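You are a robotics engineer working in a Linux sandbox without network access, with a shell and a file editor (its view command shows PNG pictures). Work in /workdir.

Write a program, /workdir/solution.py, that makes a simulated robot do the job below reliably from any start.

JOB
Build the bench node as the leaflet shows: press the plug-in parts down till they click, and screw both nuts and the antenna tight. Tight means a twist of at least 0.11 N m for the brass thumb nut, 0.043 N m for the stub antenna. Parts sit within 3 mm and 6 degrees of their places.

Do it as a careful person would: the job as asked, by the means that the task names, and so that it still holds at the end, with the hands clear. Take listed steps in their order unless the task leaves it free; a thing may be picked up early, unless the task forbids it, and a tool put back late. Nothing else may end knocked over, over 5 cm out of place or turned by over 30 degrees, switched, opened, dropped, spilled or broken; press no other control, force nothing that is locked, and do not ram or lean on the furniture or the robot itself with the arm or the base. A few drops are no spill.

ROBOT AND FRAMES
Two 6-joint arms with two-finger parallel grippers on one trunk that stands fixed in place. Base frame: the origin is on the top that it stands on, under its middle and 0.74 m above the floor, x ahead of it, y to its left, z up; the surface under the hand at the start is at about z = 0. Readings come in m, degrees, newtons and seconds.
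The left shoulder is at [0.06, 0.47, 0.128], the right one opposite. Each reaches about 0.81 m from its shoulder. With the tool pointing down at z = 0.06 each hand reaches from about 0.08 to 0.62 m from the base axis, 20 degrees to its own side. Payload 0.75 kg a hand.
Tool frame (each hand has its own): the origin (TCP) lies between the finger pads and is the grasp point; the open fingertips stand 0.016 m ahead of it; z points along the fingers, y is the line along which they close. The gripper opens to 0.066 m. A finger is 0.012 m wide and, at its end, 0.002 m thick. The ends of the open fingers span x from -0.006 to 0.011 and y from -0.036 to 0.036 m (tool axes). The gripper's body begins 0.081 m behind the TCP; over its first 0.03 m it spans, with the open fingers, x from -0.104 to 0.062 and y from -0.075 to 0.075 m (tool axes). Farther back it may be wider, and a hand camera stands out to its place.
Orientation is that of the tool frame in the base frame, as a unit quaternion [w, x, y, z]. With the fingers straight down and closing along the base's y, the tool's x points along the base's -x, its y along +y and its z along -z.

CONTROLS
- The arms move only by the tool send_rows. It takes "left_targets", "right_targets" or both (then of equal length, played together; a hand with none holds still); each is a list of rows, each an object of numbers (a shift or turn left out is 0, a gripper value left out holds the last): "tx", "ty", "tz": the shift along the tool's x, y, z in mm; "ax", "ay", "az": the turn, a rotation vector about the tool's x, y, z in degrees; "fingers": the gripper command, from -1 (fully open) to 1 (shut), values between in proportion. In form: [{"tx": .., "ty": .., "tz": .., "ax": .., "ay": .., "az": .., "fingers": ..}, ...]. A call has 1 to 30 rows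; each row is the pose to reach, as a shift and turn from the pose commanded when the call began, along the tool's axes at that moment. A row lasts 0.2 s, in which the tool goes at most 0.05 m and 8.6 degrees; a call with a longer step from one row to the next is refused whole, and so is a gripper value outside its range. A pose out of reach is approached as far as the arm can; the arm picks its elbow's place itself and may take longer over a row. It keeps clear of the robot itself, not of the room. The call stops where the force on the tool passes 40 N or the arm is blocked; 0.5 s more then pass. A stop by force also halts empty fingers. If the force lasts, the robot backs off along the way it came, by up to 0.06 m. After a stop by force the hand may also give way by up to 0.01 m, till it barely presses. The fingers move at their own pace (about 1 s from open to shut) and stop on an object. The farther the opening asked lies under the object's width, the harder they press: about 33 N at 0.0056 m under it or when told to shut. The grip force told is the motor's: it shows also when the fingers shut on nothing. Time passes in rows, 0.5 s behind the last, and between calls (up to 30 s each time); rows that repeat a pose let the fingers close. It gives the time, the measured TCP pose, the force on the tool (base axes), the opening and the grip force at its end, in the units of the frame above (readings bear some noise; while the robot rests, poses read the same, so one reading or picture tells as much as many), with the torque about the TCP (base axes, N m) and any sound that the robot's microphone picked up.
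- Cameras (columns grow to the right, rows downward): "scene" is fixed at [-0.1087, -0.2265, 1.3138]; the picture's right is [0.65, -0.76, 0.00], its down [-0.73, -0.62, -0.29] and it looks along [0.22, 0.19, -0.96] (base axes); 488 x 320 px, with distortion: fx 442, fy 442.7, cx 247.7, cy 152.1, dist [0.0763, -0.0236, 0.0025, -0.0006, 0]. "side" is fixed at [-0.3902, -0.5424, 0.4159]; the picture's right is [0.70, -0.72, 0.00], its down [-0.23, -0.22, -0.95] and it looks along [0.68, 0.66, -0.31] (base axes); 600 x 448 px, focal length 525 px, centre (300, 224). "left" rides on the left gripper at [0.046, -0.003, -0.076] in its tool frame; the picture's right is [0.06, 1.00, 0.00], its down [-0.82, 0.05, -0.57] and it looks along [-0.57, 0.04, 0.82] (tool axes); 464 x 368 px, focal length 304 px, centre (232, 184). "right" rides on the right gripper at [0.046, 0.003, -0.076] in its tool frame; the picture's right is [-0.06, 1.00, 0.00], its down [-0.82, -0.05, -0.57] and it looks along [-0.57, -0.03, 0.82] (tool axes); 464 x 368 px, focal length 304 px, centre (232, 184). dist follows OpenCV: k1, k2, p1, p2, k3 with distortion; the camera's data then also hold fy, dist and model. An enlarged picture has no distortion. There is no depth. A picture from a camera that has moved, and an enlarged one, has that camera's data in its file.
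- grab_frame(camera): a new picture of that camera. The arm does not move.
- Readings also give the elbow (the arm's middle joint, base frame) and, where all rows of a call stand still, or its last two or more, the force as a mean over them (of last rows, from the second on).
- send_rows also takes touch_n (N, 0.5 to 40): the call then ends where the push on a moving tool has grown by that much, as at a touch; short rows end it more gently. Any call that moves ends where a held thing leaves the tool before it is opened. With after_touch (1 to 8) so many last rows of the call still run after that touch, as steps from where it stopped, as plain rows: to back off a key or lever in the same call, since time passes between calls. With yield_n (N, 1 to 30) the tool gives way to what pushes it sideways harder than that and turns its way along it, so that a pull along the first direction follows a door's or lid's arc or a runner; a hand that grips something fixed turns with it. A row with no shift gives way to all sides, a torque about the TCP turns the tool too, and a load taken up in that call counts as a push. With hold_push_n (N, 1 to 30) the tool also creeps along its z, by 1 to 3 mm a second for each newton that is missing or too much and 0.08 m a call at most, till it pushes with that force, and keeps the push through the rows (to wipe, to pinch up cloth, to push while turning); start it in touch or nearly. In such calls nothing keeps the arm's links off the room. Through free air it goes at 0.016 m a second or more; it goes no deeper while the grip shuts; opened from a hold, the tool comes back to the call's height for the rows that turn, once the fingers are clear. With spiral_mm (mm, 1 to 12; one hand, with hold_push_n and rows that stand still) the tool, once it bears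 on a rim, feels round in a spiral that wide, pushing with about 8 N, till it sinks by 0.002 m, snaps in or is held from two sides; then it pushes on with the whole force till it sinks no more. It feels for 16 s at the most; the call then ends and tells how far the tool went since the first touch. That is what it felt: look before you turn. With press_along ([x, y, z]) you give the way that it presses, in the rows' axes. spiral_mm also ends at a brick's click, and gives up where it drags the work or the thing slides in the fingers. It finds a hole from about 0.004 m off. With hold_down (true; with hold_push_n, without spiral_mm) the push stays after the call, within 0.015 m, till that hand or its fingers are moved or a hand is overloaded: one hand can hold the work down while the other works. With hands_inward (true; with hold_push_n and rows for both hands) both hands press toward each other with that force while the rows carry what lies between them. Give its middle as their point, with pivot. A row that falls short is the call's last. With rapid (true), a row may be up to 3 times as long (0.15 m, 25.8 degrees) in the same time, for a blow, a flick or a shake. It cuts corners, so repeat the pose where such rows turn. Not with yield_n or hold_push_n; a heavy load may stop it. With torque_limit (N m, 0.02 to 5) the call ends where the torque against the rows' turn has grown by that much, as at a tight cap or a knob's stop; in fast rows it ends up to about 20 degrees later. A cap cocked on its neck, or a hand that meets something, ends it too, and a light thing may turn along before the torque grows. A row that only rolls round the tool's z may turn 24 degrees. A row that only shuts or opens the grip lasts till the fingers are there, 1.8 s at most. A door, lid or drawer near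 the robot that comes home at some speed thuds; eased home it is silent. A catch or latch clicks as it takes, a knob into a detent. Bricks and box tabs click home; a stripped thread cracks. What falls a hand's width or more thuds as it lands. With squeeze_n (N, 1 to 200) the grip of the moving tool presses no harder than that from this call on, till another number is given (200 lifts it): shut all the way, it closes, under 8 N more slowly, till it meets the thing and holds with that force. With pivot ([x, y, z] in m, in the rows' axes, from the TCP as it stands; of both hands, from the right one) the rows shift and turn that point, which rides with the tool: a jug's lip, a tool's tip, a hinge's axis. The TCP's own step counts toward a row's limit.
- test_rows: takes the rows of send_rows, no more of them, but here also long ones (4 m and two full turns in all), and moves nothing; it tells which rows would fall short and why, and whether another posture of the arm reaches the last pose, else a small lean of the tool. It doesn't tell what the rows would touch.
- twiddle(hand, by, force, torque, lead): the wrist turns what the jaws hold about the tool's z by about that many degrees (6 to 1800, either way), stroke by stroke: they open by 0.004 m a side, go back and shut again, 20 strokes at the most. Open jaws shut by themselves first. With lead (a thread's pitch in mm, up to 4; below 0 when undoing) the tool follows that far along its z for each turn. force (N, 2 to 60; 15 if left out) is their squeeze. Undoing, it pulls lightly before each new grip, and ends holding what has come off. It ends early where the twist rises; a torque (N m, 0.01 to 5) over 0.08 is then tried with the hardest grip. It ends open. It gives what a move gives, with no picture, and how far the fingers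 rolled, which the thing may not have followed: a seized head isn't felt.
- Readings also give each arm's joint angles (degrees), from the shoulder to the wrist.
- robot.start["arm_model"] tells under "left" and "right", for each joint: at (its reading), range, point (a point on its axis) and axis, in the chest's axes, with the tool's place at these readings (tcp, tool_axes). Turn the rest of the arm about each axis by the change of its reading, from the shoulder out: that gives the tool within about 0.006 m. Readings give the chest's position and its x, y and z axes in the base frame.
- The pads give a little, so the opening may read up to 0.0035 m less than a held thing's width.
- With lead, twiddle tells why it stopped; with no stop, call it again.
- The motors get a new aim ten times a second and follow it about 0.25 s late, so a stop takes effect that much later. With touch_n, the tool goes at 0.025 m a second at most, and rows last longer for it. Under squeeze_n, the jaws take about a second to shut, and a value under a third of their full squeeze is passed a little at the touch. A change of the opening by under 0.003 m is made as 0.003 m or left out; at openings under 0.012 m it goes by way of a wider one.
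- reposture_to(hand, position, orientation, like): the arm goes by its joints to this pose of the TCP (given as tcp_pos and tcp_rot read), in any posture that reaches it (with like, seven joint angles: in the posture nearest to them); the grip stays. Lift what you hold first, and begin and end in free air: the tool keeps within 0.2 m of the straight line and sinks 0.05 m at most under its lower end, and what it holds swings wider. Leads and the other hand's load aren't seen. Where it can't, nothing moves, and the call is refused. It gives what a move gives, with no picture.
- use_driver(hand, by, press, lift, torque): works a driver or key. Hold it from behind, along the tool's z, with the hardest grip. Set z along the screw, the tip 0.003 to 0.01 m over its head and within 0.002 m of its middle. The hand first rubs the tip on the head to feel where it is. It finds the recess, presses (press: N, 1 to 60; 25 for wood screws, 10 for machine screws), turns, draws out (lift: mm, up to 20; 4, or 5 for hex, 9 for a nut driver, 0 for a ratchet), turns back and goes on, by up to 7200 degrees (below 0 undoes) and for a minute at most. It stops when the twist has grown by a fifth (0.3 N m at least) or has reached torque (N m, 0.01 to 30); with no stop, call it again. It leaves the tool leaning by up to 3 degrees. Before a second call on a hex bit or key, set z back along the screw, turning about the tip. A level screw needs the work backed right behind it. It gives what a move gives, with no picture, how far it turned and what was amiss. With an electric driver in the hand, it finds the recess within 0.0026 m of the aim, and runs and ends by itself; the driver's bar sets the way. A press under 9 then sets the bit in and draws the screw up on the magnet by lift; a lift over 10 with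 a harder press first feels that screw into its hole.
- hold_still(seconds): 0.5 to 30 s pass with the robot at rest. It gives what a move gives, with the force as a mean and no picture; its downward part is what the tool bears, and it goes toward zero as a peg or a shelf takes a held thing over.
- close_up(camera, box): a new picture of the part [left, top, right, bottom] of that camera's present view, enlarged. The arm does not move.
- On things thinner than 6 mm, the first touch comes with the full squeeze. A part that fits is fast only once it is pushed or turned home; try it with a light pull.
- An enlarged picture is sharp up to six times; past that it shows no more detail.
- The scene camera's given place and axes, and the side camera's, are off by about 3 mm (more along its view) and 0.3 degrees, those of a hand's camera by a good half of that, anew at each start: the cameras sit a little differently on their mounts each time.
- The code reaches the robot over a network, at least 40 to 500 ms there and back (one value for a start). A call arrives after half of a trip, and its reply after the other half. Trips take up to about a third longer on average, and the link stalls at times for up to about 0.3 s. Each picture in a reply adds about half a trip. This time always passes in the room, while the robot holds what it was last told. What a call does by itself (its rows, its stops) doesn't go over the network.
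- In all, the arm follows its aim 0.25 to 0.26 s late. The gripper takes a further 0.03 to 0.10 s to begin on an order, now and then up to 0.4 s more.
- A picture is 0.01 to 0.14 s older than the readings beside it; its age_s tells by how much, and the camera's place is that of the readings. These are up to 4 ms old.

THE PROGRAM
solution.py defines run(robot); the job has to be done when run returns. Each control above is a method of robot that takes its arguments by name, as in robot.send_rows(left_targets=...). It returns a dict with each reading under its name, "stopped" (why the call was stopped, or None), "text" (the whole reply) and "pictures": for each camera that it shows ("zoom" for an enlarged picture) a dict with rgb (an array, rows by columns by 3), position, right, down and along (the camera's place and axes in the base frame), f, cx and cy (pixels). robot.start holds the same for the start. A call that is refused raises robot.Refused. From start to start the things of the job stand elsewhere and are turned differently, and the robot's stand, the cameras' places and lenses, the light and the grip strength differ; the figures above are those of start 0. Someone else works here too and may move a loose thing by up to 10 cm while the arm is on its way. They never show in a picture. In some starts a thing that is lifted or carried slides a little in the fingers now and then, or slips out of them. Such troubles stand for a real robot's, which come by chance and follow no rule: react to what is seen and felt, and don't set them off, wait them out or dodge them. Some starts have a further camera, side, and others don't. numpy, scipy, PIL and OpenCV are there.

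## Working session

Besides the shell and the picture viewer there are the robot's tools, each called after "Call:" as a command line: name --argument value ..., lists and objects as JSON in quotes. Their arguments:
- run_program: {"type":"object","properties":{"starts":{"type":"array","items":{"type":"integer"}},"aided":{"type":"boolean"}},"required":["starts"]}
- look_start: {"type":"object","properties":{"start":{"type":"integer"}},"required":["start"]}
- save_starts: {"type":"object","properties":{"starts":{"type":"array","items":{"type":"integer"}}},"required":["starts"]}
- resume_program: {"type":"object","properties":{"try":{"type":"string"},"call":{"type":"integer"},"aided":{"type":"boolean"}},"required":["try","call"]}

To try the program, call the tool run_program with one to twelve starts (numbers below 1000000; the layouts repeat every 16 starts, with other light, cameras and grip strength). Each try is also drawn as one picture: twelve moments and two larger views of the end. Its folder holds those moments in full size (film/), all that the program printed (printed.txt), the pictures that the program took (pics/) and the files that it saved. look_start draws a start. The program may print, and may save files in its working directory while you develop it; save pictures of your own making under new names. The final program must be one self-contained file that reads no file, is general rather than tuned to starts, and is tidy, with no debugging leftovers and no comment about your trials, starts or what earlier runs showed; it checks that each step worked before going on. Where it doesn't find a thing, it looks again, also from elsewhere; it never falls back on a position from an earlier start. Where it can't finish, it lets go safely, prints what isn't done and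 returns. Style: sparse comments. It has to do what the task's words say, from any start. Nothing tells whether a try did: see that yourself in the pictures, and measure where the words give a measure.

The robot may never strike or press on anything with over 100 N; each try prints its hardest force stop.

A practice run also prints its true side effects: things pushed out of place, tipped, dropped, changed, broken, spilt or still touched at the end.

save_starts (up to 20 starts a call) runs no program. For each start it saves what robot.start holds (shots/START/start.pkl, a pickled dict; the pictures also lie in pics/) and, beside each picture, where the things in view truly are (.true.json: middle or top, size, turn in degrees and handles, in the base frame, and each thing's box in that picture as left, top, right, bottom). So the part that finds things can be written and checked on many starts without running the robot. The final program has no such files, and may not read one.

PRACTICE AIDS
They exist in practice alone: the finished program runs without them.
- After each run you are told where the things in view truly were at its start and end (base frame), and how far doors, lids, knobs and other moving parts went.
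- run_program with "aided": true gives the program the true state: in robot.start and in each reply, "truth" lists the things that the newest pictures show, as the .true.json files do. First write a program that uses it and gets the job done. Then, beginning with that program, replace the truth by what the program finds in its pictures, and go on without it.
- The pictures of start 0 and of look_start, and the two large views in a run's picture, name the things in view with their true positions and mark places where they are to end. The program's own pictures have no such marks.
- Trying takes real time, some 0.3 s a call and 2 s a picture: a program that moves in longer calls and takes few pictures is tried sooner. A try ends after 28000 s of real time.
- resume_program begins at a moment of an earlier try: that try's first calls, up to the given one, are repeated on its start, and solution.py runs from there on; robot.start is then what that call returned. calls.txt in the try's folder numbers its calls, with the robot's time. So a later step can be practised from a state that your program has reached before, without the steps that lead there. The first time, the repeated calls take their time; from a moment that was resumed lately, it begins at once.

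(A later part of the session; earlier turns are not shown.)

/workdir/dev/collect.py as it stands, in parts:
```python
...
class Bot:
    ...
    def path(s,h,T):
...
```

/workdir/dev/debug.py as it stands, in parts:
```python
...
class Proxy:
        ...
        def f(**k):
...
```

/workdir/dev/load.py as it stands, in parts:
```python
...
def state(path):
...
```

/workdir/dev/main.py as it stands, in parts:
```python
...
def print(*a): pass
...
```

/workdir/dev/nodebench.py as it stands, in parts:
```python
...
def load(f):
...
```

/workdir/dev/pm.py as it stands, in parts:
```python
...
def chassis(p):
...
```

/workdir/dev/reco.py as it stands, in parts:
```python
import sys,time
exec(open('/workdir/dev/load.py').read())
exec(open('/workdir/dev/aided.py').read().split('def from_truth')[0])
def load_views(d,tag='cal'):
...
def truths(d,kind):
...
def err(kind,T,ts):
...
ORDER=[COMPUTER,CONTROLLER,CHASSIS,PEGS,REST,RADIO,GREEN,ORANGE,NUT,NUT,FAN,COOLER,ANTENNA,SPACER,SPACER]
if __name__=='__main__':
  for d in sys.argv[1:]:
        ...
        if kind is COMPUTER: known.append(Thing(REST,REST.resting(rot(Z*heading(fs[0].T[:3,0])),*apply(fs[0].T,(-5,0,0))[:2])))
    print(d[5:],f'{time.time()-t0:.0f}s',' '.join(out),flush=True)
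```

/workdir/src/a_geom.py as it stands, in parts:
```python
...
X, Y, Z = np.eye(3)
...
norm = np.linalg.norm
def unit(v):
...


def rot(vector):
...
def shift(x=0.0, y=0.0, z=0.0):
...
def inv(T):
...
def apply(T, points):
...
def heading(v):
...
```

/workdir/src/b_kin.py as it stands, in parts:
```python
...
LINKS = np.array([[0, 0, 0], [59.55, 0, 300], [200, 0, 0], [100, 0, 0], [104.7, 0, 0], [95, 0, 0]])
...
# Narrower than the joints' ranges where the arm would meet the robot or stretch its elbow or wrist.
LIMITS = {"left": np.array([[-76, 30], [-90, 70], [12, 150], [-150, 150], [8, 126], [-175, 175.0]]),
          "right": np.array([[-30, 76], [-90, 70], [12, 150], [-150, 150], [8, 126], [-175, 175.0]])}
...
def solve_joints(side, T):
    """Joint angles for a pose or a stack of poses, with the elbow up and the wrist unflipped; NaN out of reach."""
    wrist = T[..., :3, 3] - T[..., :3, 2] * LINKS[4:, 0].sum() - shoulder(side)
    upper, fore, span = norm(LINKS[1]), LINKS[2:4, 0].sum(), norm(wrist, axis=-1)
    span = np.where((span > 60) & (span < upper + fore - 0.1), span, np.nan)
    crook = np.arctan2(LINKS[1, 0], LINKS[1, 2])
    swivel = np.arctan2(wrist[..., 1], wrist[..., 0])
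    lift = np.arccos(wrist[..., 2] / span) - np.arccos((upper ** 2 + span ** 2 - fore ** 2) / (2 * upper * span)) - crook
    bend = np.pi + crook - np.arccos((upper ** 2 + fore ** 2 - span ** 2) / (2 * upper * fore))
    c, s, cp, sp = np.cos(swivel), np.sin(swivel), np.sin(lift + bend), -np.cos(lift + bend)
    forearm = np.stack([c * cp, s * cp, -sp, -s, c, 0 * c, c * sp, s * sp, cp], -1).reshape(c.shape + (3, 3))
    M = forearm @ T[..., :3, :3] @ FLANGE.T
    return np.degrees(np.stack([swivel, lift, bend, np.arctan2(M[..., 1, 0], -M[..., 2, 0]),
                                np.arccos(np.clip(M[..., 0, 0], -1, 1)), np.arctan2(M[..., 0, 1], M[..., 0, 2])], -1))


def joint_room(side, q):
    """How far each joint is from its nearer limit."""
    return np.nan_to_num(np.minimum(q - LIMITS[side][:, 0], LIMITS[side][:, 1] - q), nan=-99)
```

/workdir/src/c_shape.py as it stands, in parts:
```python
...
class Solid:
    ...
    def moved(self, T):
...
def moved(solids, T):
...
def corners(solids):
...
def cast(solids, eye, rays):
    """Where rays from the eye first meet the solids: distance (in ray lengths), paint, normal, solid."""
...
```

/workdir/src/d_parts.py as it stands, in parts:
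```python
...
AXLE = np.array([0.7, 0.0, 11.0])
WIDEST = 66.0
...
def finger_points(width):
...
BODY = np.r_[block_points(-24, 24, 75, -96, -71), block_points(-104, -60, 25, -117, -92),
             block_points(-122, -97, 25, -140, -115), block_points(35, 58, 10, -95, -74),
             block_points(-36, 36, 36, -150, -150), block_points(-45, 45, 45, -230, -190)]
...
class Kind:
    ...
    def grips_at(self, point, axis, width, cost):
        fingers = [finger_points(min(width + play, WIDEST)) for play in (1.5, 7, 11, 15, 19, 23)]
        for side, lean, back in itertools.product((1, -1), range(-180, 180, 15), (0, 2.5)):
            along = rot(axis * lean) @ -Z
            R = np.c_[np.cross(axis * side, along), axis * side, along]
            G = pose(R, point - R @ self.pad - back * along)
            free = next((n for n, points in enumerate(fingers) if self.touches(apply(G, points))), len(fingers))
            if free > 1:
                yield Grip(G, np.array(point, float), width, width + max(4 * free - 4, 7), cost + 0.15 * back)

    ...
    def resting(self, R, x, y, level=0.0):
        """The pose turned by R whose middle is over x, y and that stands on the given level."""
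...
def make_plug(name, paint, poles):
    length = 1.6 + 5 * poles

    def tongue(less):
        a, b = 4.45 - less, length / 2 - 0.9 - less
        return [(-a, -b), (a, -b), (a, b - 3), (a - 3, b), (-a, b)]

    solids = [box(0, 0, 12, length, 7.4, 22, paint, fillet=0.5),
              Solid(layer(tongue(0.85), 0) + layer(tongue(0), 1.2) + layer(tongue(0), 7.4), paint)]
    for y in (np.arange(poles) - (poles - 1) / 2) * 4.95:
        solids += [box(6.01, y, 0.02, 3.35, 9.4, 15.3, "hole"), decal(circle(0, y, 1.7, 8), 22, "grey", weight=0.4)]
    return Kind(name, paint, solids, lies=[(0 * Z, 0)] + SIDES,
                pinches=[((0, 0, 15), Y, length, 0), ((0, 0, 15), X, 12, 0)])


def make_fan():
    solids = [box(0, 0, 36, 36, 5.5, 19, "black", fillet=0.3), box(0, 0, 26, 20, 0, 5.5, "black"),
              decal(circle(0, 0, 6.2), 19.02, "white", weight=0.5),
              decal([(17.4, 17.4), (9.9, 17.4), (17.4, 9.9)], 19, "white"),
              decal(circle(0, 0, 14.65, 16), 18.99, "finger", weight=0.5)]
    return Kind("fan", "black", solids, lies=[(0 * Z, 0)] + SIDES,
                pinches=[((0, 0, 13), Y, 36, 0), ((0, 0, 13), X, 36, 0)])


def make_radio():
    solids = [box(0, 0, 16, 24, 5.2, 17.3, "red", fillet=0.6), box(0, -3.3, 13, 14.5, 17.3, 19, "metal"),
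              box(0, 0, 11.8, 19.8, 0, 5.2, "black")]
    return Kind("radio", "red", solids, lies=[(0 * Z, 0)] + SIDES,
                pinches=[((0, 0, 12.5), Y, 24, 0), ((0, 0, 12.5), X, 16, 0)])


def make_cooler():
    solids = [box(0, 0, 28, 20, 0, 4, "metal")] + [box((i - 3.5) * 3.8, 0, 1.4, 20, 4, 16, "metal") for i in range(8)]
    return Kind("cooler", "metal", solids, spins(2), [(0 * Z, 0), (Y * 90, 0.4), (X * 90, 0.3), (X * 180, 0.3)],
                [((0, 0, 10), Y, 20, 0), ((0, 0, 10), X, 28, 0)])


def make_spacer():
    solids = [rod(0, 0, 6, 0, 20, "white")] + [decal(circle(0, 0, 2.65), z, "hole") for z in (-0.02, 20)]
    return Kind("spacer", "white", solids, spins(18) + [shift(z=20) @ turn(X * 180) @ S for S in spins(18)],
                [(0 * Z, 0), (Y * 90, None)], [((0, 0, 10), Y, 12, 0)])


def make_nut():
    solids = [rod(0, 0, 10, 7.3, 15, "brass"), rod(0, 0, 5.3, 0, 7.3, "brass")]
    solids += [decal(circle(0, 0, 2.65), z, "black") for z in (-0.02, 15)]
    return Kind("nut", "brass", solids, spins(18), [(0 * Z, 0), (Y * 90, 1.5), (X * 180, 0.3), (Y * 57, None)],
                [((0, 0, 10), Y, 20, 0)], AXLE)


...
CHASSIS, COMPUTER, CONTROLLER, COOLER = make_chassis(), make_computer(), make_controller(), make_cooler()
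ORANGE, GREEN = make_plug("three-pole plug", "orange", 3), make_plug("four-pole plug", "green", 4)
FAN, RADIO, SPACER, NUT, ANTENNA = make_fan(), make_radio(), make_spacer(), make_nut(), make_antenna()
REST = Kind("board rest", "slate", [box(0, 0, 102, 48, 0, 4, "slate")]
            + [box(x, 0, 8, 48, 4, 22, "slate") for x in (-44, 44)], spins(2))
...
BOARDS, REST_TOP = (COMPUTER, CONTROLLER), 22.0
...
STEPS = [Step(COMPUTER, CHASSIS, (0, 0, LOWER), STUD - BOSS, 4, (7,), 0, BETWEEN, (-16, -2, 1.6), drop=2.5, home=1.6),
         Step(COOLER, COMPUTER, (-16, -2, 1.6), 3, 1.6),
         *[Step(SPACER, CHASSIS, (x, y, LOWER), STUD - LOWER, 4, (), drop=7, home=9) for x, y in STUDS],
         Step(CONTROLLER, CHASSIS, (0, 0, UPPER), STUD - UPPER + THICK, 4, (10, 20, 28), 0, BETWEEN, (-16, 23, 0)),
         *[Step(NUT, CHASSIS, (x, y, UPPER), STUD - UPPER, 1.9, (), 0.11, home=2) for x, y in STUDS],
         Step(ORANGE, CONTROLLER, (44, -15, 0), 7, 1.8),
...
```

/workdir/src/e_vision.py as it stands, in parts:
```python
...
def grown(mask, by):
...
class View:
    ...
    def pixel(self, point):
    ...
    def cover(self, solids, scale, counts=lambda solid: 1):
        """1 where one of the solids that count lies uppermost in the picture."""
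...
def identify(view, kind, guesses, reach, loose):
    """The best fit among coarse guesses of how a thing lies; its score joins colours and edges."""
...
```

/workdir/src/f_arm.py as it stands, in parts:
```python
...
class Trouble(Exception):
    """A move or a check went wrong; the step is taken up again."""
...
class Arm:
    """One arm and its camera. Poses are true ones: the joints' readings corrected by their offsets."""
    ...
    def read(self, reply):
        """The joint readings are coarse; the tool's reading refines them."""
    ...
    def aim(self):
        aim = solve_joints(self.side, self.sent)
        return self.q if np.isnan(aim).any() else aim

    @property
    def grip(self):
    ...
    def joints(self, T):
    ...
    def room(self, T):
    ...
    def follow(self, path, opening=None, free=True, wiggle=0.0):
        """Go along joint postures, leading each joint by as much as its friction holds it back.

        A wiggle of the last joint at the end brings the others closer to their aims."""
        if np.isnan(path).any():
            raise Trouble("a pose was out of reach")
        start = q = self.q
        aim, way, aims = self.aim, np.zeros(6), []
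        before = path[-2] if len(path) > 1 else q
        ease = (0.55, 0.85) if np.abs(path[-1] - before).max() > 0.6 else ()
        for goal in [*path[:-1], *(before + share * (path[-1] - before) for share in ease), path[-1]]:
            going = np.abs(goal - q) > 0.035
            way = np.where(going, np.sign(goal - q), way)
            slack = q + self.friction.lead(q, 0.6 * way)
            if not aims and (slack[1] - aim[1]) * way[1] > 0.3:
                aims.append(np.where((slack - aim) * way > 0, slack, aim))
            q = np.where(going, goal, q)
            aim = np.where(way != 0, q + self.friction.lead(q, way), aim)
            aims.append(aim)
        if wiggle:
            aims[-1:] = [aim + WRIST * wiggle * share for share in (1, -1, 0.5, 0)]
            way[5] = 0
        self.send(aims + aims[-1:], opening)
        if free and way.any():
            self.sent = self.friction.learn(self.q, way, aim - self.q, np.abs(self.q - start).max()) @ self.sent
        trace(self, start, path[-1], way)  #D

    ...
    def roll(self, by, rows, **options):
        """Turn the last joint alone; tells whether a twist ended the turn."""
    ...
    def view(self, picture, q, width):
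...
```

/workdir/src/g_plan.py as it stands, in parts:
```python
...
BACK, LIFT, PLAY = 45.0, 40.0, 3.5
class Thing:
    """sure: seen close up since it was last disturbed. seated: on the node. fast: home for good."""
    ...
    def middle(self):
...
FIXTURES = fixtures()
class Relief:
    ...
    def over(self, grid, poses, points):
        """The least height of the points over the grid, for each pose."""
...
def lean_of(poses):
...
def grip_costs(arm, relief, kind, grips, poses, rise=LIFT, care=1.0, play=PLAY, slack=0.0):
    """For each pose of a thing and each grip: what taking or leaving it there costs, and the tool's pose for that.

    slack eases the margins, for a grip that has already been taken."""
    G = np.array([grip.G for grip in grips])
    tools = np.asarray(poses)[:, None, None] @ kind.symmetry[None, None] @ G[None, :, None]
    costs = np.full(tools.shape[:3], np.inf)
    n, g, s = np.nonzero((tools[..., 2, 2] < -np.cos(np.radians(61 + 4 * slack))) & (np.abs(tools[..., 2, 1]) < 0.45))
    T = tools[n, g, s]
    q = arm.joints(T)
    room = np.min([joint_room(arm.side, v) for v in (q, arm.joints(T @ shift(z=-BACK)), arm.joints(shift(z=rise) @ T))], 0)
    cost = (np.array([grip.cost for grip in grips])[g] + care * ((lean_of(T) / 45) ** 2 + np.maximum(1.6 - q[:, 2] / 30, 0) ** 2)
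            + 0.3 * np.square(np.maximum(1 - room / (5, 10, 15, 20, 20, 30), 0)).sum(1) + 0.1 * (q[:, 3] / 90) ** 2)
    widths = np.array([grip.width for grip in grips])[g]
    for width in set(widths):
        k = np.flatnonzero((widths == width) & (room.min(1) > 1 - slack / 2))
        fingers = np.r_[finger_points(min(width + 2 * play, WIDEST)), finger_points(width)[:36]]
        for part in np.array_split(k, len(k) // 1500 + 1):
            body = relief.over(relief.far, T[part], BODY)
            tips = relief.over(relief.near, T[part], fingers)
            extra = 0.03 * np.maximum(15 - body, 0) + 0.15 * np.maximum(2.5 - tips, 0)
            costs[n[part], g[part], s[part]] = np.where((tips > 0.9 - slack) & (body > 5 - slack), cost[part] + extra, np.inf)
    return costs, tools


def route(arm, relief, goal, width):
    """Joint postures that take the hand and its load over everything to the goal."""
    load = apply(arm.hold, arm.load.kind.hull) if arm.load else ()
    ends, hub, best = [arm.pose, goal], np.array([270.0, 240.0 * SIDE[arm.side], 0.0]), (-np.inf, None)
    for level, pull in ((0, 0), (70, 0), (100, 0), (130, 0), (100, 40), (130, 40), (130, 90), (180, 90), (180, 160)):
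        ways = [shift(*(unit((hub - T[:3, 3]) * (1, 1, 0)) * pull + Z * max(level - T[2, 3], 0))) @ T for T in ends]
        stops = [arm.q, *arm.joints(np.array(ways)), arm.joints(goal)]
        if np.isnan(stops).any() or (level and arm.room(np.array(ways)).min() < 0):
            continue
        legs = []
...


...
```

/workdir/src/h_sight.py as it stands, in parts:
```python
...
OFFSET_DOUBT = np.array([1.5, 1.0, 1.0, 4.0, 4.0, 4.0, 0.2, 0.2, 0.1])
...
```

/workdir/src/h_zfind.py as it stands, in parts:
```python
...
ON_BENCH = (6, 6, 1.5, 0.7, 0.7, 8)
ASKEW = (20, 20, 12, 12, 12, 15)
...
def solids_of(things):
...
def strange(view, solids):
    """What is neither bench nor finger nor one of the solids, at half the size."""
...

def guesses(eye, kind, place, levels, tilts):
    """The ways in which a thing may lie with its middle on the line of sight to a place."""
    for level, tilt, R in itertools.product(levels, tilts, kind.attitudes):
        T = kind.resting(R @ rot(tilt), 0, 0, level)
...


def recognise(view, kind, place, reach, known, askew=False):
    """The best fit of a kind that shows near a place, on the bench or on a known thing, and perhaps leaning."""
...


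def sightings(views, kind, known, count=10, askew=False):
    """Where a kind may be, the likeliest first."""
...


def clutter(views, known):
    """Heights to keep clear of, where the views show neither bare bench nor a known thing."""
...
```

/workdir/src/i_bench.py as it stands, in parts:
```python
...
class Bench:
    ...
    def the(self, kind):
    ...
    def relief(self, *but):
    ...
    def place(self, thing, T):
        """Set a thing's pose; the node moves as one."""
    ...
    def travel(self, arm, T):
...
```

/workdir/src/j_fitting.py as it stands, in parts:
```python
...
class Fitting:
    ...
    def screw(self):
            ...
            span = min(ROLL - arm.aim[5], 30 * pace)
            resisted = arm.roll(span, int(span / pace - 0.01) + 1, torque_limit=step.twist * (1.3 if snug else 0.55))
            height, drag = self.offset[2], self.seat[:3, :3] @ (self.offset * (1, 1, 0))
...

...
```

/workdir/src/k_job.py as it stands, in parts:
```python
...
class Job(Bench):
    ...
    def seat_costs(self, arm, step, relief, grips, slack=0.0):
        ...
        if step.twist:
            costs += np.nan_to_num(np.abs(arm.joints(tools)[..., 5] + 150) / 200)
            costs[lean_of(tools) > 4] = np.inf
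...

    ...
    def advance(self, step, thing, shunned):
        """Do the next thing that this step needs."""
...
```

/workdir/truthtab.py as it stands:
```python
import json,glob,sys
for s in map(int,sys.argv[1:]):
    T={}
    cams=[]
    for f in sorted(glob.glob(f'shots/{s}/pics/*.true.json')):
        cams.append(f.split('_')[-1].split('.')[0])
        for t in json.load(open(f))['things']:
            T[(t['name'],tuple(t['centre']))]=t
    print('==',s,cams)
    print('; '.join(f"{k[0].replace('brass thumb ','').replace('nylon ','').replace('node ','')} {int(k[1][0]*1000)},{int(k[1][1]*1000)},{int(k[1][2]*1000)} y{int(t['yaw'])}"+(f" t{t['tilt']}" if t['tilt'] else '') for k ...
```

```bash
cd /workdir && python3 - <<'E'
def sub(p,a,b,n=1):
    s=open(p).read(); assert s.count(a)>=1,(p,a); open(p,'w').write(s.replace(a,b) if n==0 else s.replace(a,b,n))
sub('src/b_kin.py','[12, 150]','[30, 150]',0)
sub('src/b_kin.py','with the elbow up and the wrist unflipped; NaN out of reach."""','with the elbow up and the wrist unflipped.\n\n    A pose out of reach gives the nearest one, with the elbow past its limit."""')
sub('src/b_kin.py','''    upper, fore, span = norm(LINKS[1]), LINKS[2:4, 0].sum(), norm(wrist, axis=-1)
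    span = np.where((span > 60) & (span < upper + fore - 0.1), span, np.nan)
''','''    upper, fore = norm(LINKS[1]), LINKS[2:4, 0].sum()
    span = np.clip(norm(wrist, axis=-1), 60, upper + fore - 3)
''')
sub('src/b_kin.py','np.arccos(wrist[..., 2] / span)','np.arccos(unit(wrist)[..., 2])')
sub('src/b_kin.py','np.nan_to_num(np.minimum(q - LIMITS[side][:, 0], LIMITS[side][:, 1] - q), nan=-99)','np.minimum(q - LIMITS[side][:, 0], LIMITS[side][:, 1] - q)')
sub('src/f_arm.py','''        aim = solve_joints(self.side, self.sent)
        return self.q if np.isnan(aim).any() else aim
''','''        return solve_joints(self.side, self.sent)
''')
sub('src/f_arm.py','''        if np.isnan(path).any():
            raise Trouble("a pose was out of reach")
''','')
sub('src/g_plan.py','if np.isnan(stops).any() or (level and arm.room(np.array(ways)).min() < 0):','if level and arm.room(np.array(ways)).min() < 0:')
sub('src/g_plan.py','care * ((lean_of(T) / 45) ** 2 + np.maximum(1.6 - q[:, 2] / 30, 0) ** 2)','care * (lean_of(T) / 45) ** 2\n            + (1 + care) * np.maximum(1.8 - q[:, 2] / 30, 0) ** 2')
sub('src/k_job.py','np.nan_to_num(np.abs(arm.joints(tools)[..., 5] + 150) / 200)','np.abs(arm.joints(tools)[..., 5] + 150) / 200')
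sub('src/d_parts.py','((0, 0, 15), X, 12, 0)]','((0, 0, 15), X, 12, 0), ((0, 0, 11), Z, 22, 0.3)]')
sub('src/d_parts.py','((0, 0, 13), X, 36, 0)]','((0, 0, 13), X, 36, 0), ((0, 0, 9.5), Z, 19, 0.3)]')
sub('src/d_parts.py','((0, 0, 12.5), X, 16, 0)]','((0, 0, 12.5), X, 16, 0), ((0, 0, 9.5), Z, 19, 0.3)]')
sub('src/d_parts.py','((0, 0, 10), X, 28, 0)]','((0, 0, 10), X, 28, 0), ((0, 0, 8), Z, 16, 0.3)]')
sub('src/d_parts.py','[((0, 0, 10), Y, 12, 0)]','[((0, 0, 10), Y, 12, 0), ((0, 0, 10), Z, 20, 0.5)]')
sub('src/d_parts.py','[((0, 0, 10), Y, 20, 0)], AXLE','[((0, 0, 10), Y, 20, 0), ((0, 0, 7.5), Z, 15, 0.5)], AXLE')
sub('src/j_fitting.py','(1.3 if snug else 0.55)','(1.45 if snug else 0.55)')
E
grep -n "nan" src/*.py; cat src/a_geom.py | sed -n 1,81p; ls -d runs/019* runs/021*
mkdir -p layouts; cat > dev/mklayouts.py <<'E'
exec(open('/workdir/dev/reco.py').read().split("if __name__")[0])
for d in sys.argv[1:]:
    vs=load_views(d); known=[]
    for kind in ORDER:
        fs=sightings(vs,kind,known,askew=kind is CONTROLLER); known.append(Thing(kind,fs[0].T))
        e=err(kind,fs[0].T,truths(d,kind))
        if e[0]>17 or e[1]>15: print(d,kind.name,e)
        if kind is COMPUTER: known.append(Thing(REST,REST.resting(rot(Z*heading(fs[0].T[:3,0])),*apply(fs[0].T,(-5,0,0))[:2])))
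    pickle.dump(([(t.kind.name,t.T) for t in known],clutter(vs,known).astype(np.uint8)),open(f"layouts/{int(d.split('start')[1])%16}.pkl",'wb'))
E
D=($(ls -d runs/019_start* runs/021_start*)); echo ${#D[@]}; export OMP_NUM_THREADS=1 OPENBLAS_NUM_THREADS=1; (python3 dev/mklayouts.py ${D[@]:0:8} > /tmp/l1.txt 2>&1 &) ; python3 dev/mklayouts.py ${D[@]:8} > /tmp/l2.txt 2>&1; sleep 20; cat /tmp/l1.txt /tmp/l2.txt; ls layouts
```

```text
"""Builds the bench node. Lengths are in mm, angles in degrees, poses are 4 x 4 matrices."""
import functools
import itertools

import cv2
import numpy as np
from scipy.ndimage import maximum_filter
from scipy.spatial import ConvexHull, cKDTree
from scipy.spatial.transform import Rotation

# ---------------------------------------------------------------- geometry

X, Y, Z = np.eye(3)
DOWN = np.diag([-1.0, 1.0, -1.0])
norm = np.linalg.norm


def unit(v):
    return v / (norm(v, axis=-1, keepdims=True) + 1e-12)


def rot(vector):
    return cv2.Rodrigues(np.radians(np.asarray(vector, float)))[0]


def rotvec(R):
    return np.degrees(Rotation.from_matrix(R[:3, :3]).as_rotvec())


def pose(R=None, p=(0, 0, 0)):
    T = np.eye(4)
    if R is not None:
        T[:3, :3] = R
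    T[:3, 3] = p
    return T


def shift(x=0.0, y=0.0, z=0.0):
    return pose(None, (x, y, z))


def turn(vector):
    return pose(rot(vector))


def inv(T):
    return pose(T[:3, :3].T, -T[:3, :3].T @ T[:3, 3])


def apply(T, points):
    return np.asarray(points, float) @ T[:3, :3].T + T[:3, 3]


def angle(a, b):
    return np.degrees(np.arccos(np.clip(unit(a) @ unit(b), -1, 1)))


def wrap(a):
    return (a + 180.0) % 360.0 - 180.0


def heading(v):
    return np.degrees(np.arctan2(v[1], v[0]))


def swing(a, b):
    """The shortest rotation that takes direction a to direction b."""
    axis = np.cross(a, b)
    if norm(axis) < 1e-9:
        axis = np.cross(a, X if abs(unit(a)[0]) < 0.9 else Y)
    return rot(unit(axis) * angle(a, b))


def blend(A, B, share):
    return pose(rot(rotvec(B[:3, :3] @ A[:3, :3].T) * share) @ A[:3, :3], A[:3, 3] + share * (B[:3, 3] - A[:3, 3]))


def gap(A, B):
    return norm(A[:3, 3] - B[:3, 3]), norm(rotvec(A[:3, :3] @ B[:3, :3].T))


runs/019_start0
runs/019_start1
runs/019_start10
runs/019_start14
runs/019_start2
runs/019_start3
runs/019_start4
runs/019_start5
runs/019_start6
runs/019_start7
runs/019_start8
runs/019_start9
runs/021_start1
runs/021_start10
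runs/021_start11
runs/021_start12
runs/021_start13
runs/021_start14
runs/021_start15
runs/021_start2
runs/021_start3
runs/021_start5
runs/021_start6
runs/021_start8
24
Still running in the background as job /tmp/bash_jobs.1000/015c98e7b6d8 (pid 7851).
```

```bash
cd /workdir && cat > dev/dry.py <<'E'
import sys,time
exec(open('/workdir/dev/load.py').read())
ALL={k.name:k for k in list(globals().values()) if isinstance(k,Kind)}
LOG=[]
def note(*a): LOG.append(a)
def print_(*a): __builtins__.print(*a)
class DryFit:
    def __init__(s,job,arm,step,thing,tool): s.a=job,arm,step,thing,tool
    def insert(s):
        job,arm,step,thing,tool=s.a
        job.travel(arm,shift(z=step.depth+20)@tool); arm.q=arm.joints(tool@shift(z=-BACK)); arm.load=None
        thing.T=job.the(step.base).T@step.seat; thing.seated=thing.fast=True
Fitting=DryFit
def dry_follow(arm,path,*a,**k): arm.q=path[-1]
Arm.follow=dry_follow
class Dry(Job):
    def pick(s,arm,thing,grip,tool):
        s.travel(arm,tool@shift(z=-BACK)); arm.load,arm.hold,arm.width=thing,inv(tool)@thing.T,grip.width-1; arm.q=arm.joints(shift(z=LIFT)@tool)
    def put(s,arm,poses,extra=0.0):
        thing=arm.load
        costs,tools=grip_costs(arm,s.relief(),thing.kind,[arm.grip],poses,slack=2.0); costs=costs+np.reshape(extra,(-1,1,1))
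        if not np.isfinite(costs.min()): raise Trouble('cannot put')
        tool=tools.reshape(-1,4,4)[costs.argmin()]; s.travel(arm,shift(z=LIFT)@tool); thing.T=tool@arm.hold; arm.load=None; arm.width=WIDEST; arm.q=arm.joints(tool@shift(z=-BACK))
    def check_node(s,*a): return True
    def find(s,t): t.sure=True
def make(n,seed):
    rng=np.random.default_rng(seed); job=state('runs/024_start2/state_0.pkl'); job.__class__=Dry
    things,ground=pickle.load(open(f'layouts/{n}.pkl','rb')); S=shift(*rng.normal(0,4,2)*(seed>0))
    job.things=[Thing(ALL[k],S@T) for k,T in things]; job.ground=np.maximum(FIXTURES,ground); job.chassis=job.the(CHASSIS); job.chassis.seated=True
    for t in job.things: t.sure=True
    for a in job.arms: a.offsets=rng.normal(0,1,6)*OFFSET_DOUBT[:6]*0.7*(seed>0)
    return job,rng
if __name__=='__main__':
  for arg in sys.argv[1:]:
    n,seed=map(int,arg.split(':')); job,rng=make(n,seed); out=[]; t0=time.time()
    for step in STEPS:
        thing=next(t for t in job.things if t.kind is step.kind and not t.fast); LOG.clear(); sh=[]
        try:
            for k in range(7):
                job.advance(step,thing,sh)
                if thing.fast: break
            else: raise Trouble('loops')
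            pl=[l for l in LOG if l[0]=='plan']
            out.append(f"{step.kind.name[:4]}:"+''.join(l[2][0].upper() if l[1]=='chassis' else l[2][0] for l in pl)+f"{max(l[6] for l in pl):.1f}/{pl[-1][7]:.1f}")
        except Trouble as e:
            out.append(f'{step.kind.name[:4]}:FAIL({e}) at {thing.middle.round()}')
            for a in job.arms: a.load=None
            thing.T=job.the(step.base).T@step.seat; thing.seated=thing.fast=True
    print(arg,f'{time.time()-t0:.0f}s',job.chassis.T[:2,3].round(),' '.join(out),flush=True)
E
sleep 200; cat /tmp/l1.txt /tmp/l2.txt; ls layouts
```

```text
runs/019_start10 spacer (np.float64(622.7341507811709), np.float64(90.32101207856194))
runs/019_start14 nut (np.float64(2.360271409204642), np.float64(89.66335421213289))
runs/019_start2 peg block (np.float64(28.350107244918785), np.float64(1.0133294625314473))
runs/019_start2 antenna (np.float64(406.53092968205874), np.float64(91.68412880695661))
runs/021_start11 nut (np.float64(2.3104264466842084), np.float64(91.43163092678486))
runs/021_start14 nut (np.float64(4.234991546699616), np.float64(91.38887510505589))
runs/021_start2 cooler (np.float64(3.896851583725531), np.float64(89.63141291166181))
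0.pkl
1.pkl
10.pkl
11.pkl
12.pkl
13.pkl
14.pkl
15.pkl
2.pkl
3.pkl
4.pkl
5.pkl
6.pkl
7.pkl
8.pkl
9.pkl
```

```bash
cd /workdir && export OMP_NUM_THREADS=1 OPENBLAS_NUM_THREADS=1; (python3 dev/dry.py {0..7}:0 > /tmp/l1.txt 2>&1 &) ; python3 dev/dry.py {8..15}:0 > /tmp/l2.txt 2>&1; sleep 15; cat /tmp/l1.txt /tmp/l2.txt
```

```text
0:0 3s [193. 263.] comp:l0.0/0.2 cool:l0.2/0.1 spac:l0.2/0.0 spac:l0.0/0.0 cont:l0.2/0.0 nut:rl0.0/0.1 nut:rl0.0/0.0 thre:ll1.1/0.0 four:rl0.9/0.0 radi:rl0.0/0.0 fan:l0.6/0.4 ante:rl0.4/0.1
1:0 3s [257. -96.] comp:r0.0/0.2 cool:r0.3/0.7 spac:lr0.0/0.0 spac:r0.1/0.4 cont:ll1.0/1.0 nut:r0.0/0.0 nut:r0.0/0.1 thre:rrr1.0/0.0 four:rrr1.0/0.0 radi:rr0.6/0.0 fan:lr0.0/0.0 ante:r0.0/0.1
2:0 2s [255. -33.] comp:l0.0/0.2 cool:ll1.3/0.1 spac:r0.1/0.6 spac:r0.0/0.0 cont:l1.0/1.4 nut:rr0.1/0.0 nut:r0.0/0.0 thre:rr1.0/0.0 four:rr0.8/0.0 radi:r0.0/0.0 fan:r0.0/0.0 ante:r0.0/0.1
3:0 3s [ 200. -180.] comp:Rr0.1/0.2 cool:lr0.0/0.1 spac:lr0.0/0.0 spac:r0.0/0.0 cont:r0.3/0.0 nut:r0.0/0.1 nut:r0.0/0.0 thre:rrr1.0/0.0 four:rr0.9/0.0 radi:r0.2/0.6 fan:r0.0/0.0 ante:r0.0/0.0
4:0 2s [226. -77.] comp:l0.0/0.7 cool:r0.8/0.7 spac:r0.0/0.0 spac:r0.0/0.0 cont:lr0.7/0.0 nut:r0.0/0.1 nut:r0.0/0.0 thre:FAIL(no grip takes the three-pole plug to its place) at [100. -57.   6.] four:FAIL(no grip takes the four-pole plug to its place) at [81. 18.  6.] radi:r0.0/0.0 fan:rr0.7/0.0 ante:r0.0/0.0
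5:0 2s [223. -35.] comp:l0.0/0.2 cool:l0.0/0.1 spac:r0.1/0.1 spac:r0.0/0.0 cont:l0.2/0.0 nut:r0.0/0.1 nut:r0.0/0.0 thre:rrr1.0/0.0 four:rrr1.2/0.0 radi:rr0.1/0.0 fan:l1.1/2.2 ante:r0.0/0.1
6:0 2s [ 214. -133.] comp:r0.4/0.4 cool:r0.1/0.7 spac:lr0.0/0.0 spac:r0.0/0.0 cont:rr1.0/0.0 nut:rr0.5/0.0 nut:r0.0/0.1 thre:rrr1.0/0.0 four:rrr1.0/0.0 radi:r0.0/0.0 fan:r0.3/0.7 ante:r0.0/0.0
7:0 2s [ 215. -120.] comp:Rr0.0/0.2 cool:l0.1/0.7 spac:r0.0/0.0 spac:r0.0/0.0 cont:r0.6/0.8 nut:r0.0/0.0 nut:lr0.2/0.0 thre:FAIL(no grip takes the three-pole plug to its place) at [  67. -191.    6.] four:lrr1.0/0.0 radi:r0.1/0.6 fan:r0.0/0.0 ante:r0.0/0.1
8:0 2s [230. -90.] comp:r0.5/0.8 cool:lr0.6/0.1 spac:r0.0/0.0 spac:r0.0/0.0 cont:l0.2/0.9 nut:r0.0/0.1 nut:lr0.1/0.1 thre:rrr1.1/0.0 four:rrr1.0/0.0 radi:r0.1/0.6 fan:r0.1/0.0 ante:r0.0/0.0
9:0 1s [266. -48.] comp:l0.4/0.5 cool:r0.2/0.1 spac:r0.0/0.0 spac:r0.0/0.0 cont:l0.2/0.0 nut:FAIL(no grip takes the nut to its place) at [ 177. -197.    8.] nut:r0.0/0.0 thre:rr0.7/0.0 four:rr0.9/0.0 radi:r0.0/0.0 fan:r0.0/0.0 ante:r0.0/0.0
10:0 2s [ 394. -320.] comp:r0.5/0.9 cool:r0.0/0.1 spac:r0.1/0.0 spac:FAIL(no grip takes the spacer to its place) at [348. -90.  10.] cont:r0.7/0.8 nut:lr0.0/0.0 nut:r0.0/0.0 thre:rlr1.0/0.0 four:lrr1.0/0.0 radi:r0.0/0.0 fan:rr0.6/0.0 ante:r0.0/0.0
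11:0 2s [ 170. -180.] comp:Rr0.5/0.2 cool:r0.0/0.1 spac:rr1.0/0.0 spac:r0.0/0.1 cont:lr1.0/0.0 nut:r0.0/0.0 nut:rrr1.2/0.1 thre:rr1.1/0.1 four:rr1.8/0.0 radi:r0.2/0.0 fan:r0.0/0.1 ante:r0.0/0.1
12:0 2s [ 155. -255.] comp:Rr1.2/0.2 cool:r0.0/0.1 spac:rr1.0/0.1 spac:r0.0/0.0 cont:lr0.6/0.1 nut:r0.0/0.1 nut:r0.0/0.0 thre:rr1.0/0.0 four:rrr1.0/0.1 radi:r0.0/0.0 fan:r0.3/0.7 ante:r0.0/0.2
13:0 3s [ 290. -315.] comp:Rr0.5/0.9 cool:lr0.1/0.1 spac:r0.0/0.0 spac:r0.4/1.8 cont:lr1.0/0.8 nut:r0.2/0.0 nut:r0.0/0.0 thre:rrr1.0/0.0 four:rlr1.0/0.0 radi:r0.0/0.0 fan:r0.1/0.0 ante:r0.0/0.0
14:0 2s [210. -86.] comp:lr1.1/0.6 cool:l0.1/0.7 spac:r0.0/0.0 spac:r0.0/0.0 cont:l0.9/0.8 nut:r0.1/0.0 nut:lr1.4/0.0 thre:rr0.9/0.0 four:rr1.7/0.0 radi:lr0.5/0.0 fan:r0.0/0.0 ante:r0.0/0.1
15:0 2s [260. -30.] comp:Rl0.0/0.2 cool:l0.0/0.1 spac:r0.0/0.0 spac:r0.0/0.0 cont:l0.2/0.0 nut:r0.0/0.0 nut:r0.0/0.1 thre:rr1.1/0.0 four:rrr1.0/0.0 radi:r0.0/0.0 fan:r0.1/0.0 ante:r0.0/0.0
```

```bash
cd /workdir && cat > /tmp/a.py <<'E'
exec(open('/workdir/dev/dry.py').read().split("if __name__")[0])
def why(n,kind,near):
    job,_=make(n,0); th=min((t for t in job.things if t.kind is kind),key=lambda t:norm(t.middle[:2]-near)); relief=job.relief(th)
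    print('==',n,kind.name,th.middle,th.T[2,:3],'heading y',heading(th.T[:3,1]))
    for arm in job.arms:
        rows=[]
        for g in kind.grips:
            for S in kind.symmetry:
                T=th.T@S@g.G
                if T[2,2]<-0.48 and abs(T[2,1])<0.45:
                    room=np.min([joint_room(arm.side,arm.joints(U)) for U in (T,T@shift(z=-BACK),shift(z=LIFT)@T)],0)
                    fingers=np.r_[finger_points(min(g.width+7,WIDEST)),finger_points(g.width)[:36]]
                    rows.append((min(room.min()-1,relief.over(relief.far,T,BODY)-5,relief.over(relief.near,T,fingers)-0.9),g.width,lean_of(T),room.argmin(),room.min(),relief.over(relief.far,T,BODY),relief.over(relief.near,T,fingers)))
        for r in sorted(rows,reverse=True)[:4]: print(arm.side,np.array(r))
    return job
why(4,ORANGE,(100,-57)); why(4,GREEN,(81,18)); why(7,ORANGE,(67,-191)); job=why(9,NUT,(177,-197)); print([(t.kind.name,t.middle.round()) for t in job.things if norm(t.middle[:2]-(177,-197))<60]); job=why(10,SPACER,(348,-90)); print([(t.kind.name,t.middle.round()) for t in job.things if norm(t.middle[:2]-(348,-90))<120])
E
python3 /tmp/a.py; python3 truthtab.py 9 10 | cut -c1-900
```

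```text
== 4 three-pole plug [100.41 -57.34   6.41] [1. 0. 0.] heading y -178.8565883731165
right [-5.44 16.6  45.    0.   -4.44 25.59  0.72]
right [-5.51 16.6  45.    0.   -4.51 23.82 -1.05]
right [-6.81 16.6  30.    0.   -5.81 25.6   2.01]
right [-6.85 16.6  30.    0.   -5.85 23.44 -0.16]
left [-10.93  16.6   15.     0.    -9.93  42.77   0.12]
left [-10.93  16.6   15.     0.    -9.93  45.19   2.53]
left [-10.96  16.6   15.     0.    -9.96  59.53   0.4 ]
left [-10.96  16.6   15.     0.    -9.96  61.95   2.82]
== 4 four-pole plug [81.38 18.06  6.33] [1. 0. 0.] heading y 25.807866880301884
right [-1.75 21.6  45.03  0.   -0.75 16.81  0.64]
right [-13.21  21.6   45.03   0.    -0.33  -8.21   1.42]
right [-14.98  21.6   45.03   0.    -0.51  -9.98  -0.34]
right [-15.05  21.6   60.03   0.     2.9  -10.05   0.29]
left [-8.36 21.6  45.03  2.   -7.36 16.81  0.64]
left [-13.21  21.6   45.03   2.    -7.36  -8.21   1.42]
left [-14.98  21.6   45.03   2.    -7.36  -9.98  -0.34]
left [-18.09  21.6   60.03   4.   -17.09 -11.3   -0.96]
== 7 three-pole plug [  66.67 -190.72    5.91] [1. 0. 0.] heading y -177.07823884564934
right [-10.62  16.6   29.99   0.    -9.62   5.72   1.52]
right [-10.67  16.6   29.99   0.    -9.67   3.55  -0.65]
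right [-10.84  16.6   29.99   0.    -9.84   8.72   0.97]
right [-10.89  16.6   29.99   0.    -9.89   6.55  -1.2 ]
left [-14.06  16.6   29.99   0.   -13.06   5.72   1.52]
left [-14.06  16.6   29.99   0.   -13.06   3.55  -0.65]
left [-14.07  16.6   29.99   0.   -13.07   8.72   0.97]
left [-14.07  16.6   29.99   0.   -13.07   6.55  -1.2 ]
== 9 nut [ 176.91 -196.74    7.61] [-0. -0.  1.] heading y 89.55462797253868
right [-6.3  20.   29.76  2.   -1.67 57.6  -5.4 ]
right [-6.3  20.   29.76  2.   -1.67 57.6  -5.4 ]
right [-7.03 20.   14.74  0.    7.14 80.14 -6.13]
right [-7.03 20.   14.74  0.    7.14 80.14 -6.13]
left [-8.36 20.   29.76  2.   -7.36 57.6  -5.4 ]
left [-8.36 20.   29.76  2.   -7.36 57.6  -5.4 ]
left [-8.36 20.   15.26  2.   -7.36 61.29 -7.21]
left [-8.36 20.   15.26  2.   -7.36 61.29 -7.21]
[('nut', array([ 177., -197.,    8.])), ('nut', array([ 179., -191.,    7.]))]
== 10 spacer [347.52 -90.49  10.16] [-0. -0.  1.] heading y 89.28555335332918
right [-0.93 12.    0.03  5.   21.6  59.29 -0.03]
right [-0.93 12.    0.03  5.   21.6  59.29 -0.03]
right [-0.93 12.    0.03  5.   21.6  59.29 -0.03]
right [-0.93 12.    0.03  5.   21.6  59.29 -0.03]
left [-1.98 12.   15.01  2.    8.44 59.26 -1.08]
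left [-1.98 12.   15.01  2.    8.44 59.26 -1.08]
left [-1.98 12.   15.01  2.    8.44 59.26 -1.08]
left [-1.98 12.   15.01  2.    8.44 59.26 -1.08]
[('peg block', array([332., -99.,   7.])), ('cooler', array([ 264., -108.,    8.])), ('antenna', array([ 333., -177.,   32.])), ('spacer', array([348., -90.,  10.]))]
== 9 ['left', 'right', 'scene', 'side']
board rest 225,178,11 y-124; board rest 335,130,11 y-90; nut 167,-196,8 y116; nut 255,74,8 y175; chip cooler 405,-23,8 y-171; clip-in fan 396,-258,10 y19; computer board 222,173,31 y-124; controller board 435,232,8 y-77 t21; four-pole plug 331,-210,6 y65 t90; chassis 259,-49,21 y-89; spacer 259,-202,10 y-37; spacer 442,-148,10 y82; peg block 340,-72,8 y-90; radio module 181,-64,10 y26; stub antenna 339,-150,33 y90; three-pole plug 140,-73,6 y102 t90
== 10 ['left', 'right', 'scene', 'side']
board rest 170,24,11 y-71; board rest 335,80,11 y-90; nut 206,-153,8 y85; nut 298,232,8 y142; chip cooler 262,-107,8 y47; clip-in fan 73,-298,10 y104; computer board 172,19,31 y-71; controller board 452,18,8 y-99 t21; four-pole plug 149,-76,6 y59 t90; chassis 394,-318,21 y109; spacer 181,-285,10 y160; spacer 343,-90,18 y-134; peg block 331,-99,8 y-90; radio module 281,-379,10 y-50; stub antenna 332,-177,33 y90; three-pole plug 451,-179,6 y-8 t90
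```

```bash
cd /workdir && cat > dev/ed.py <<'E'
def sub(p,a,b,n=1):
    p='/workdir/src/'+p; s=open(p).read(); assert s.count(a)>=1,(p,a); open(p,'w').write(s.replace(a,b) if n==0 else s.replace(a,b,n))
def between(p,a,b,new):
    p='/workdir/src/'+p; s=open(p).read(); i=s.index(a); j=s.index(b,i+1) if b else len(s); open(p,'w').write(s[:i]+new+s[j:])
E
python3 - <<'E'
exec(open('/workdir/dev/ed.py').read())
sub('d_parts.py','along = rot(axis * lean) @ -Z','along = rot(axis * lean) @ np.roll(axis, 1)')
between('h_zfind.py','def recognise(','def sightings(','''def level_at(solids, place):
    """The height of the broad top that would bear a thing at a place."""
    return max((s.corners[:, 2].max() for s in solids if np.ptp(s.corners[:, :2], axis=0).max() > 9
                and np.isfinite(cast([s], place + 200 * Z, -Z[None])[0][0])), default=0.0)


def recognise(view, kind, place, reach, known, askew=False):
    """The best fit of a kind that shows near a place, on the bench or on a known thing, and perhaps leaning."""
    eye, solids, small = view.T[:3, 3], solids_of(known), kind.radius < 40
    levels = {0.0, REST_TOP} if kind is COMPUTER else {0.0}
    if small:
        levels = {3 * round(level_at(solids, place + 12 * way) / 3) for way in (0 * Z, X, -X, Y, -Y)}

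    def tried(level, tilts, loose):
        found = identify(view, kind, list(guesses(eye, kind, place, level, tilts)), reach, loose)
        middle, own, step = apply(found.T, kind.middle), view.cover(moved(kind.solids, found.T), 0.5), int(2 / view.pixel(place)) + 1
        ring = grown(own, 2 * step) > grown(own, step)
        found.score -= strange(view, solids)[ring].mean() if ring.any() else 1
        found.score -= 0.12 * (small and abs(level - level_at(solids, middle)) > 3)
        found.score -= any(other.kind is kind and norm((other.middle - middle)[:2]) < kind.radius for other in known)
        return found

    found = max((tried(level, [0 * Z], ON_BENCH) for level in levels), key=lambda f: f.score)
    if askew and found.support < 0.72:
        other = max((tried(level, [0 * Z, X * 20, X * -20, Y * 20, Y * -20], ASKEW) for level in {0.0, level_at(solids, place)}),
                    key=lambda f: f.score)
        found = other if other.score > found.score + 0.08 else found
    return found


''')
sub('h_zfind.py','def guesses(eye, kind, place, levels, tilts):','def guesses(eye, kind, place, level, tilts):')
sub('h_zfind.py','for level, tilt, R in itertools.product(levels, tilts, kind.attitudes):','for tilt, R in itertools.product(tilts, kind.attitudes):')
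E
export OMP_NUM_THREADS=1 OPENBLAS_NUM_THREADS=1; (python3 dev/mklayouts.py runs/019_start9 > /tmp/l1.txt 2>&1 &) ; python3 dev/mklayouts.py runs/021_start10 > /tmp/l2.txt 2>&1; sleep 15; cat /tmp/l1.txt /tmp/l2.txt;  (python3 dev/dry.py {0..7}:0 > /tmp/l1.txt 2>&1 &) ; python3 dev/dry.py {8..15}:0 > /tmp/l2.txt 2>&1; sleep 5; cat /tmp/l1.txt /tmp/l2.txt
```

```text
0:0 4s [193. 263.] comp:l0.0/0.2 cool:l0.2/0.1 spac:l0.2/0.0 spac:l0.0/0.0 cont:l0.2/0.0 nut:rl0.0/0.1 nut:rl0.0/0.0 thre:ll1.1/0.0 four:rl0.9/0.0 radi:rl0.0/0.0 fan:l0.6/0.4 ante:rl0.4/0.1
1:0 3s [257. -96.] comp:r0.0/0.2 cool:r0.3/0.7 spac:lr0.0/0.0 spac:r0.1/0.4 cont:ll1.0/1.0 nut:r0.0/0.0 nut:r0.0/0.1 thre:rrr1.0/0.0 four:rrr1.0/0.0 radi:rr0.6/0.0 fan:lr0.0/0.0 ante:r0.0/0.1
2:0 3s [255. -33.] comp:l0.0/0.2 cool:ll1.3/0.1 spac:r0.1/0.6 spac:r0.0/0.0 cont:l1.0/1.4 nut:rr0.1/0.0 nut:r0.0/0.0 thre:rr1.0/0.0 four:rr0.8/0.0 radi:r0.0/0.0 fan:r0.0/0.0 ante:r0.0/0.1
3:0 3s [ 200. -180.] comp:Rr0.1/0.2 cool:lr0.0/0.1 spac:lr0.0/0.0 spac:r0.0/0.0 cont:r0.3/0.0 nut:r0.0/0.1 nut:r0.0/0.0 thre:rrr1.0/0.0 four:rr0.9/0.0 radi:r0.2/0.6 fan:r0.0/0.0 ante:r0.0/0.0
4:0 2s [226. -77.] comp:l0.0/0.7 cool:r0.8/0.7 spac:r0.0/0.0 spac:r0.0/0.0 cont:lr0.7/0.0 nut:r0.0/0.1 nut:r0.0/0.0 thre:FAIL(no grip takes the three-pole plug to its place) at [100. -57.   6.] four:llr1.3/0.0 radi:r0.0/0.0 fan:rr0.7/0.0 ante:r0.0/0.0
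5:0 3s [223. -35.] comp:l0.0/0.2 cool:l0.0/0.1 spac:r0.1/0.1 spac:r0.0/0.0 cont:l0.2/0.0 nut:r0.0/0.1 nut:r0.0/0.0 thre:rrr1.0/0.0 four:rrr1.2/0.0 radi:rr0.1/0.0 fan:l1.1/2.2 ante:r0.0/0.1
6:0 3s [ 214. -133.] comp:r0.4/0.4 cool:r0.1/0.7 spac:lr0.0/0.0 spac:r0.0/0.0 cont:rr1.0/0.0 nut:rr0.5/0.0 nut:r0.0/0.1 thre:rrr1.0/0.0 four:rrr1.0/0.0 radi:r0.0/0.0 fan:r0.3/0.7 ante:r0.0/0.0
7:0 4s [ 215. -120.] comp:Rr0.0/0.2 cool:l0.1/0.7 spac:r0.0/0.0 spac:r0.0/0.0 cont:r0.6/0.8 nut:r0.0/0.0 nut:lr0.2/0.0 thre:rrr1.4/0.0 four:lrr1.0/0.0 radi:r0.1/0.6 fan:r0.0/0.0 ante:r0.0/0.1
8:0 3s [230. -90.] comp:r0.5/0.8 cool:lr0.6/0.1 spac:r0.0/0.0 spac:r0.0/0.0 cont:l0.2/0.9 nut:r0.0/0.1 nut:lr0.1/0.1 thre:rrr1.1/0.0 four:rrr1.0/0.0 radi:r0.1/0.6 fan:r0.1/0.0 ante:r0.0/0.0
9:0 1s [266. -48.] comp:l0.4/0.5 cool:r0.2/0.1 spac:r0.0/0.0 spac:r0.0/0.0 cont:l0.2/0.0 nut:r0.0/0.0 nut:l0.0/0.5 thre:rr0.7/0.0 four:rr0.9/0.0 radi:r0.0/0.0 fan:r0.0/0.0 ante:r0.0/0.0
10:0 3s [ 394. -320.] comp:r0.5/0.9 cool:r0.0/0.1 spac:r0.1/0.0 spac:r0.0/0.0 cont:r0.7/0.8 nut:lr0.0/0.0 nut:r0.0/0.0 thre:rlr1.0/0.0 four:rrr1.0/0.0 radi:r0.0/0.0 fan:rr0.6/0.0 ante:r0.0/0.0
11:0 4s [ 170. -180.] comp:Rr0.5/0.2 cool:r0.0/0.1 spac:rr1.0/0.0 spac:r0.0/0.1 cont:lr1.0/0.0 nut:r0.0/0.0 nut:rrr1.2/0.1 thre:rr1.1/0.1 four:rr1.8/0.0 radi:r0.2/0.0 fan:r0.0/0.1 ante:r0.0/0.1
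12:0 3s [ 155. -255.] comp:Rr1.2/0.2 cool:r0.0/0.1 spac:rr1.0/0.1 spac:r0.0/0.0 cont:lr0.6/0.1 nut:r0.0/0.1 nut:r0.0/0.0 thre:rr1.0/0.0 four:rrr1.0/0.1 radi:r0.0/0.0 fan:r0.3/0.7 ante:r0.0/0.2
13:0 3s [ 290. -315.] comp:Rr0.5/0.9 cool:lr0.1/0.1 spac:r0.0/0.0 spac:r0.4/1.8 cont:lr1.0/0.8 nut:r0.2/0.0 nut:r0.0/0.0 thre:rrr1.0/0.0 four:rlr1.0/0.0 radi:r0.0/0.0 fan:r0.1/0.0 ante:r0.0/0.0
14:0 3s [210. -86.] comp:lr1.1/0.6 cool:l0.1/0.7 spac:r0.0/0.0 spac:r0.0/0.0 cont:l0.9/0.8 nut:r0.1/0.0 nut:lr1.4/0.0 thre:rr0.9/0.0 four:rr1.7/0.0 radi:lr0.5/0.0 fan:r0.0/0.0 ante:r0.0/0.1
15:0 2s [260. -30.] comp:Rl0.0/0.2 cool:l0.0/0.1 spac:r0.0/0.0 spac:r0.0/0.0 cont:l0.2/0.0 nut:r0.0/0.0 nut:r0.0/0.1 thre:rr1.1/0.0 four:rrr1.0/0.0 radi:r0.0/0.0 fan:r0.1/0.0 ante:r0.0/0.0
```

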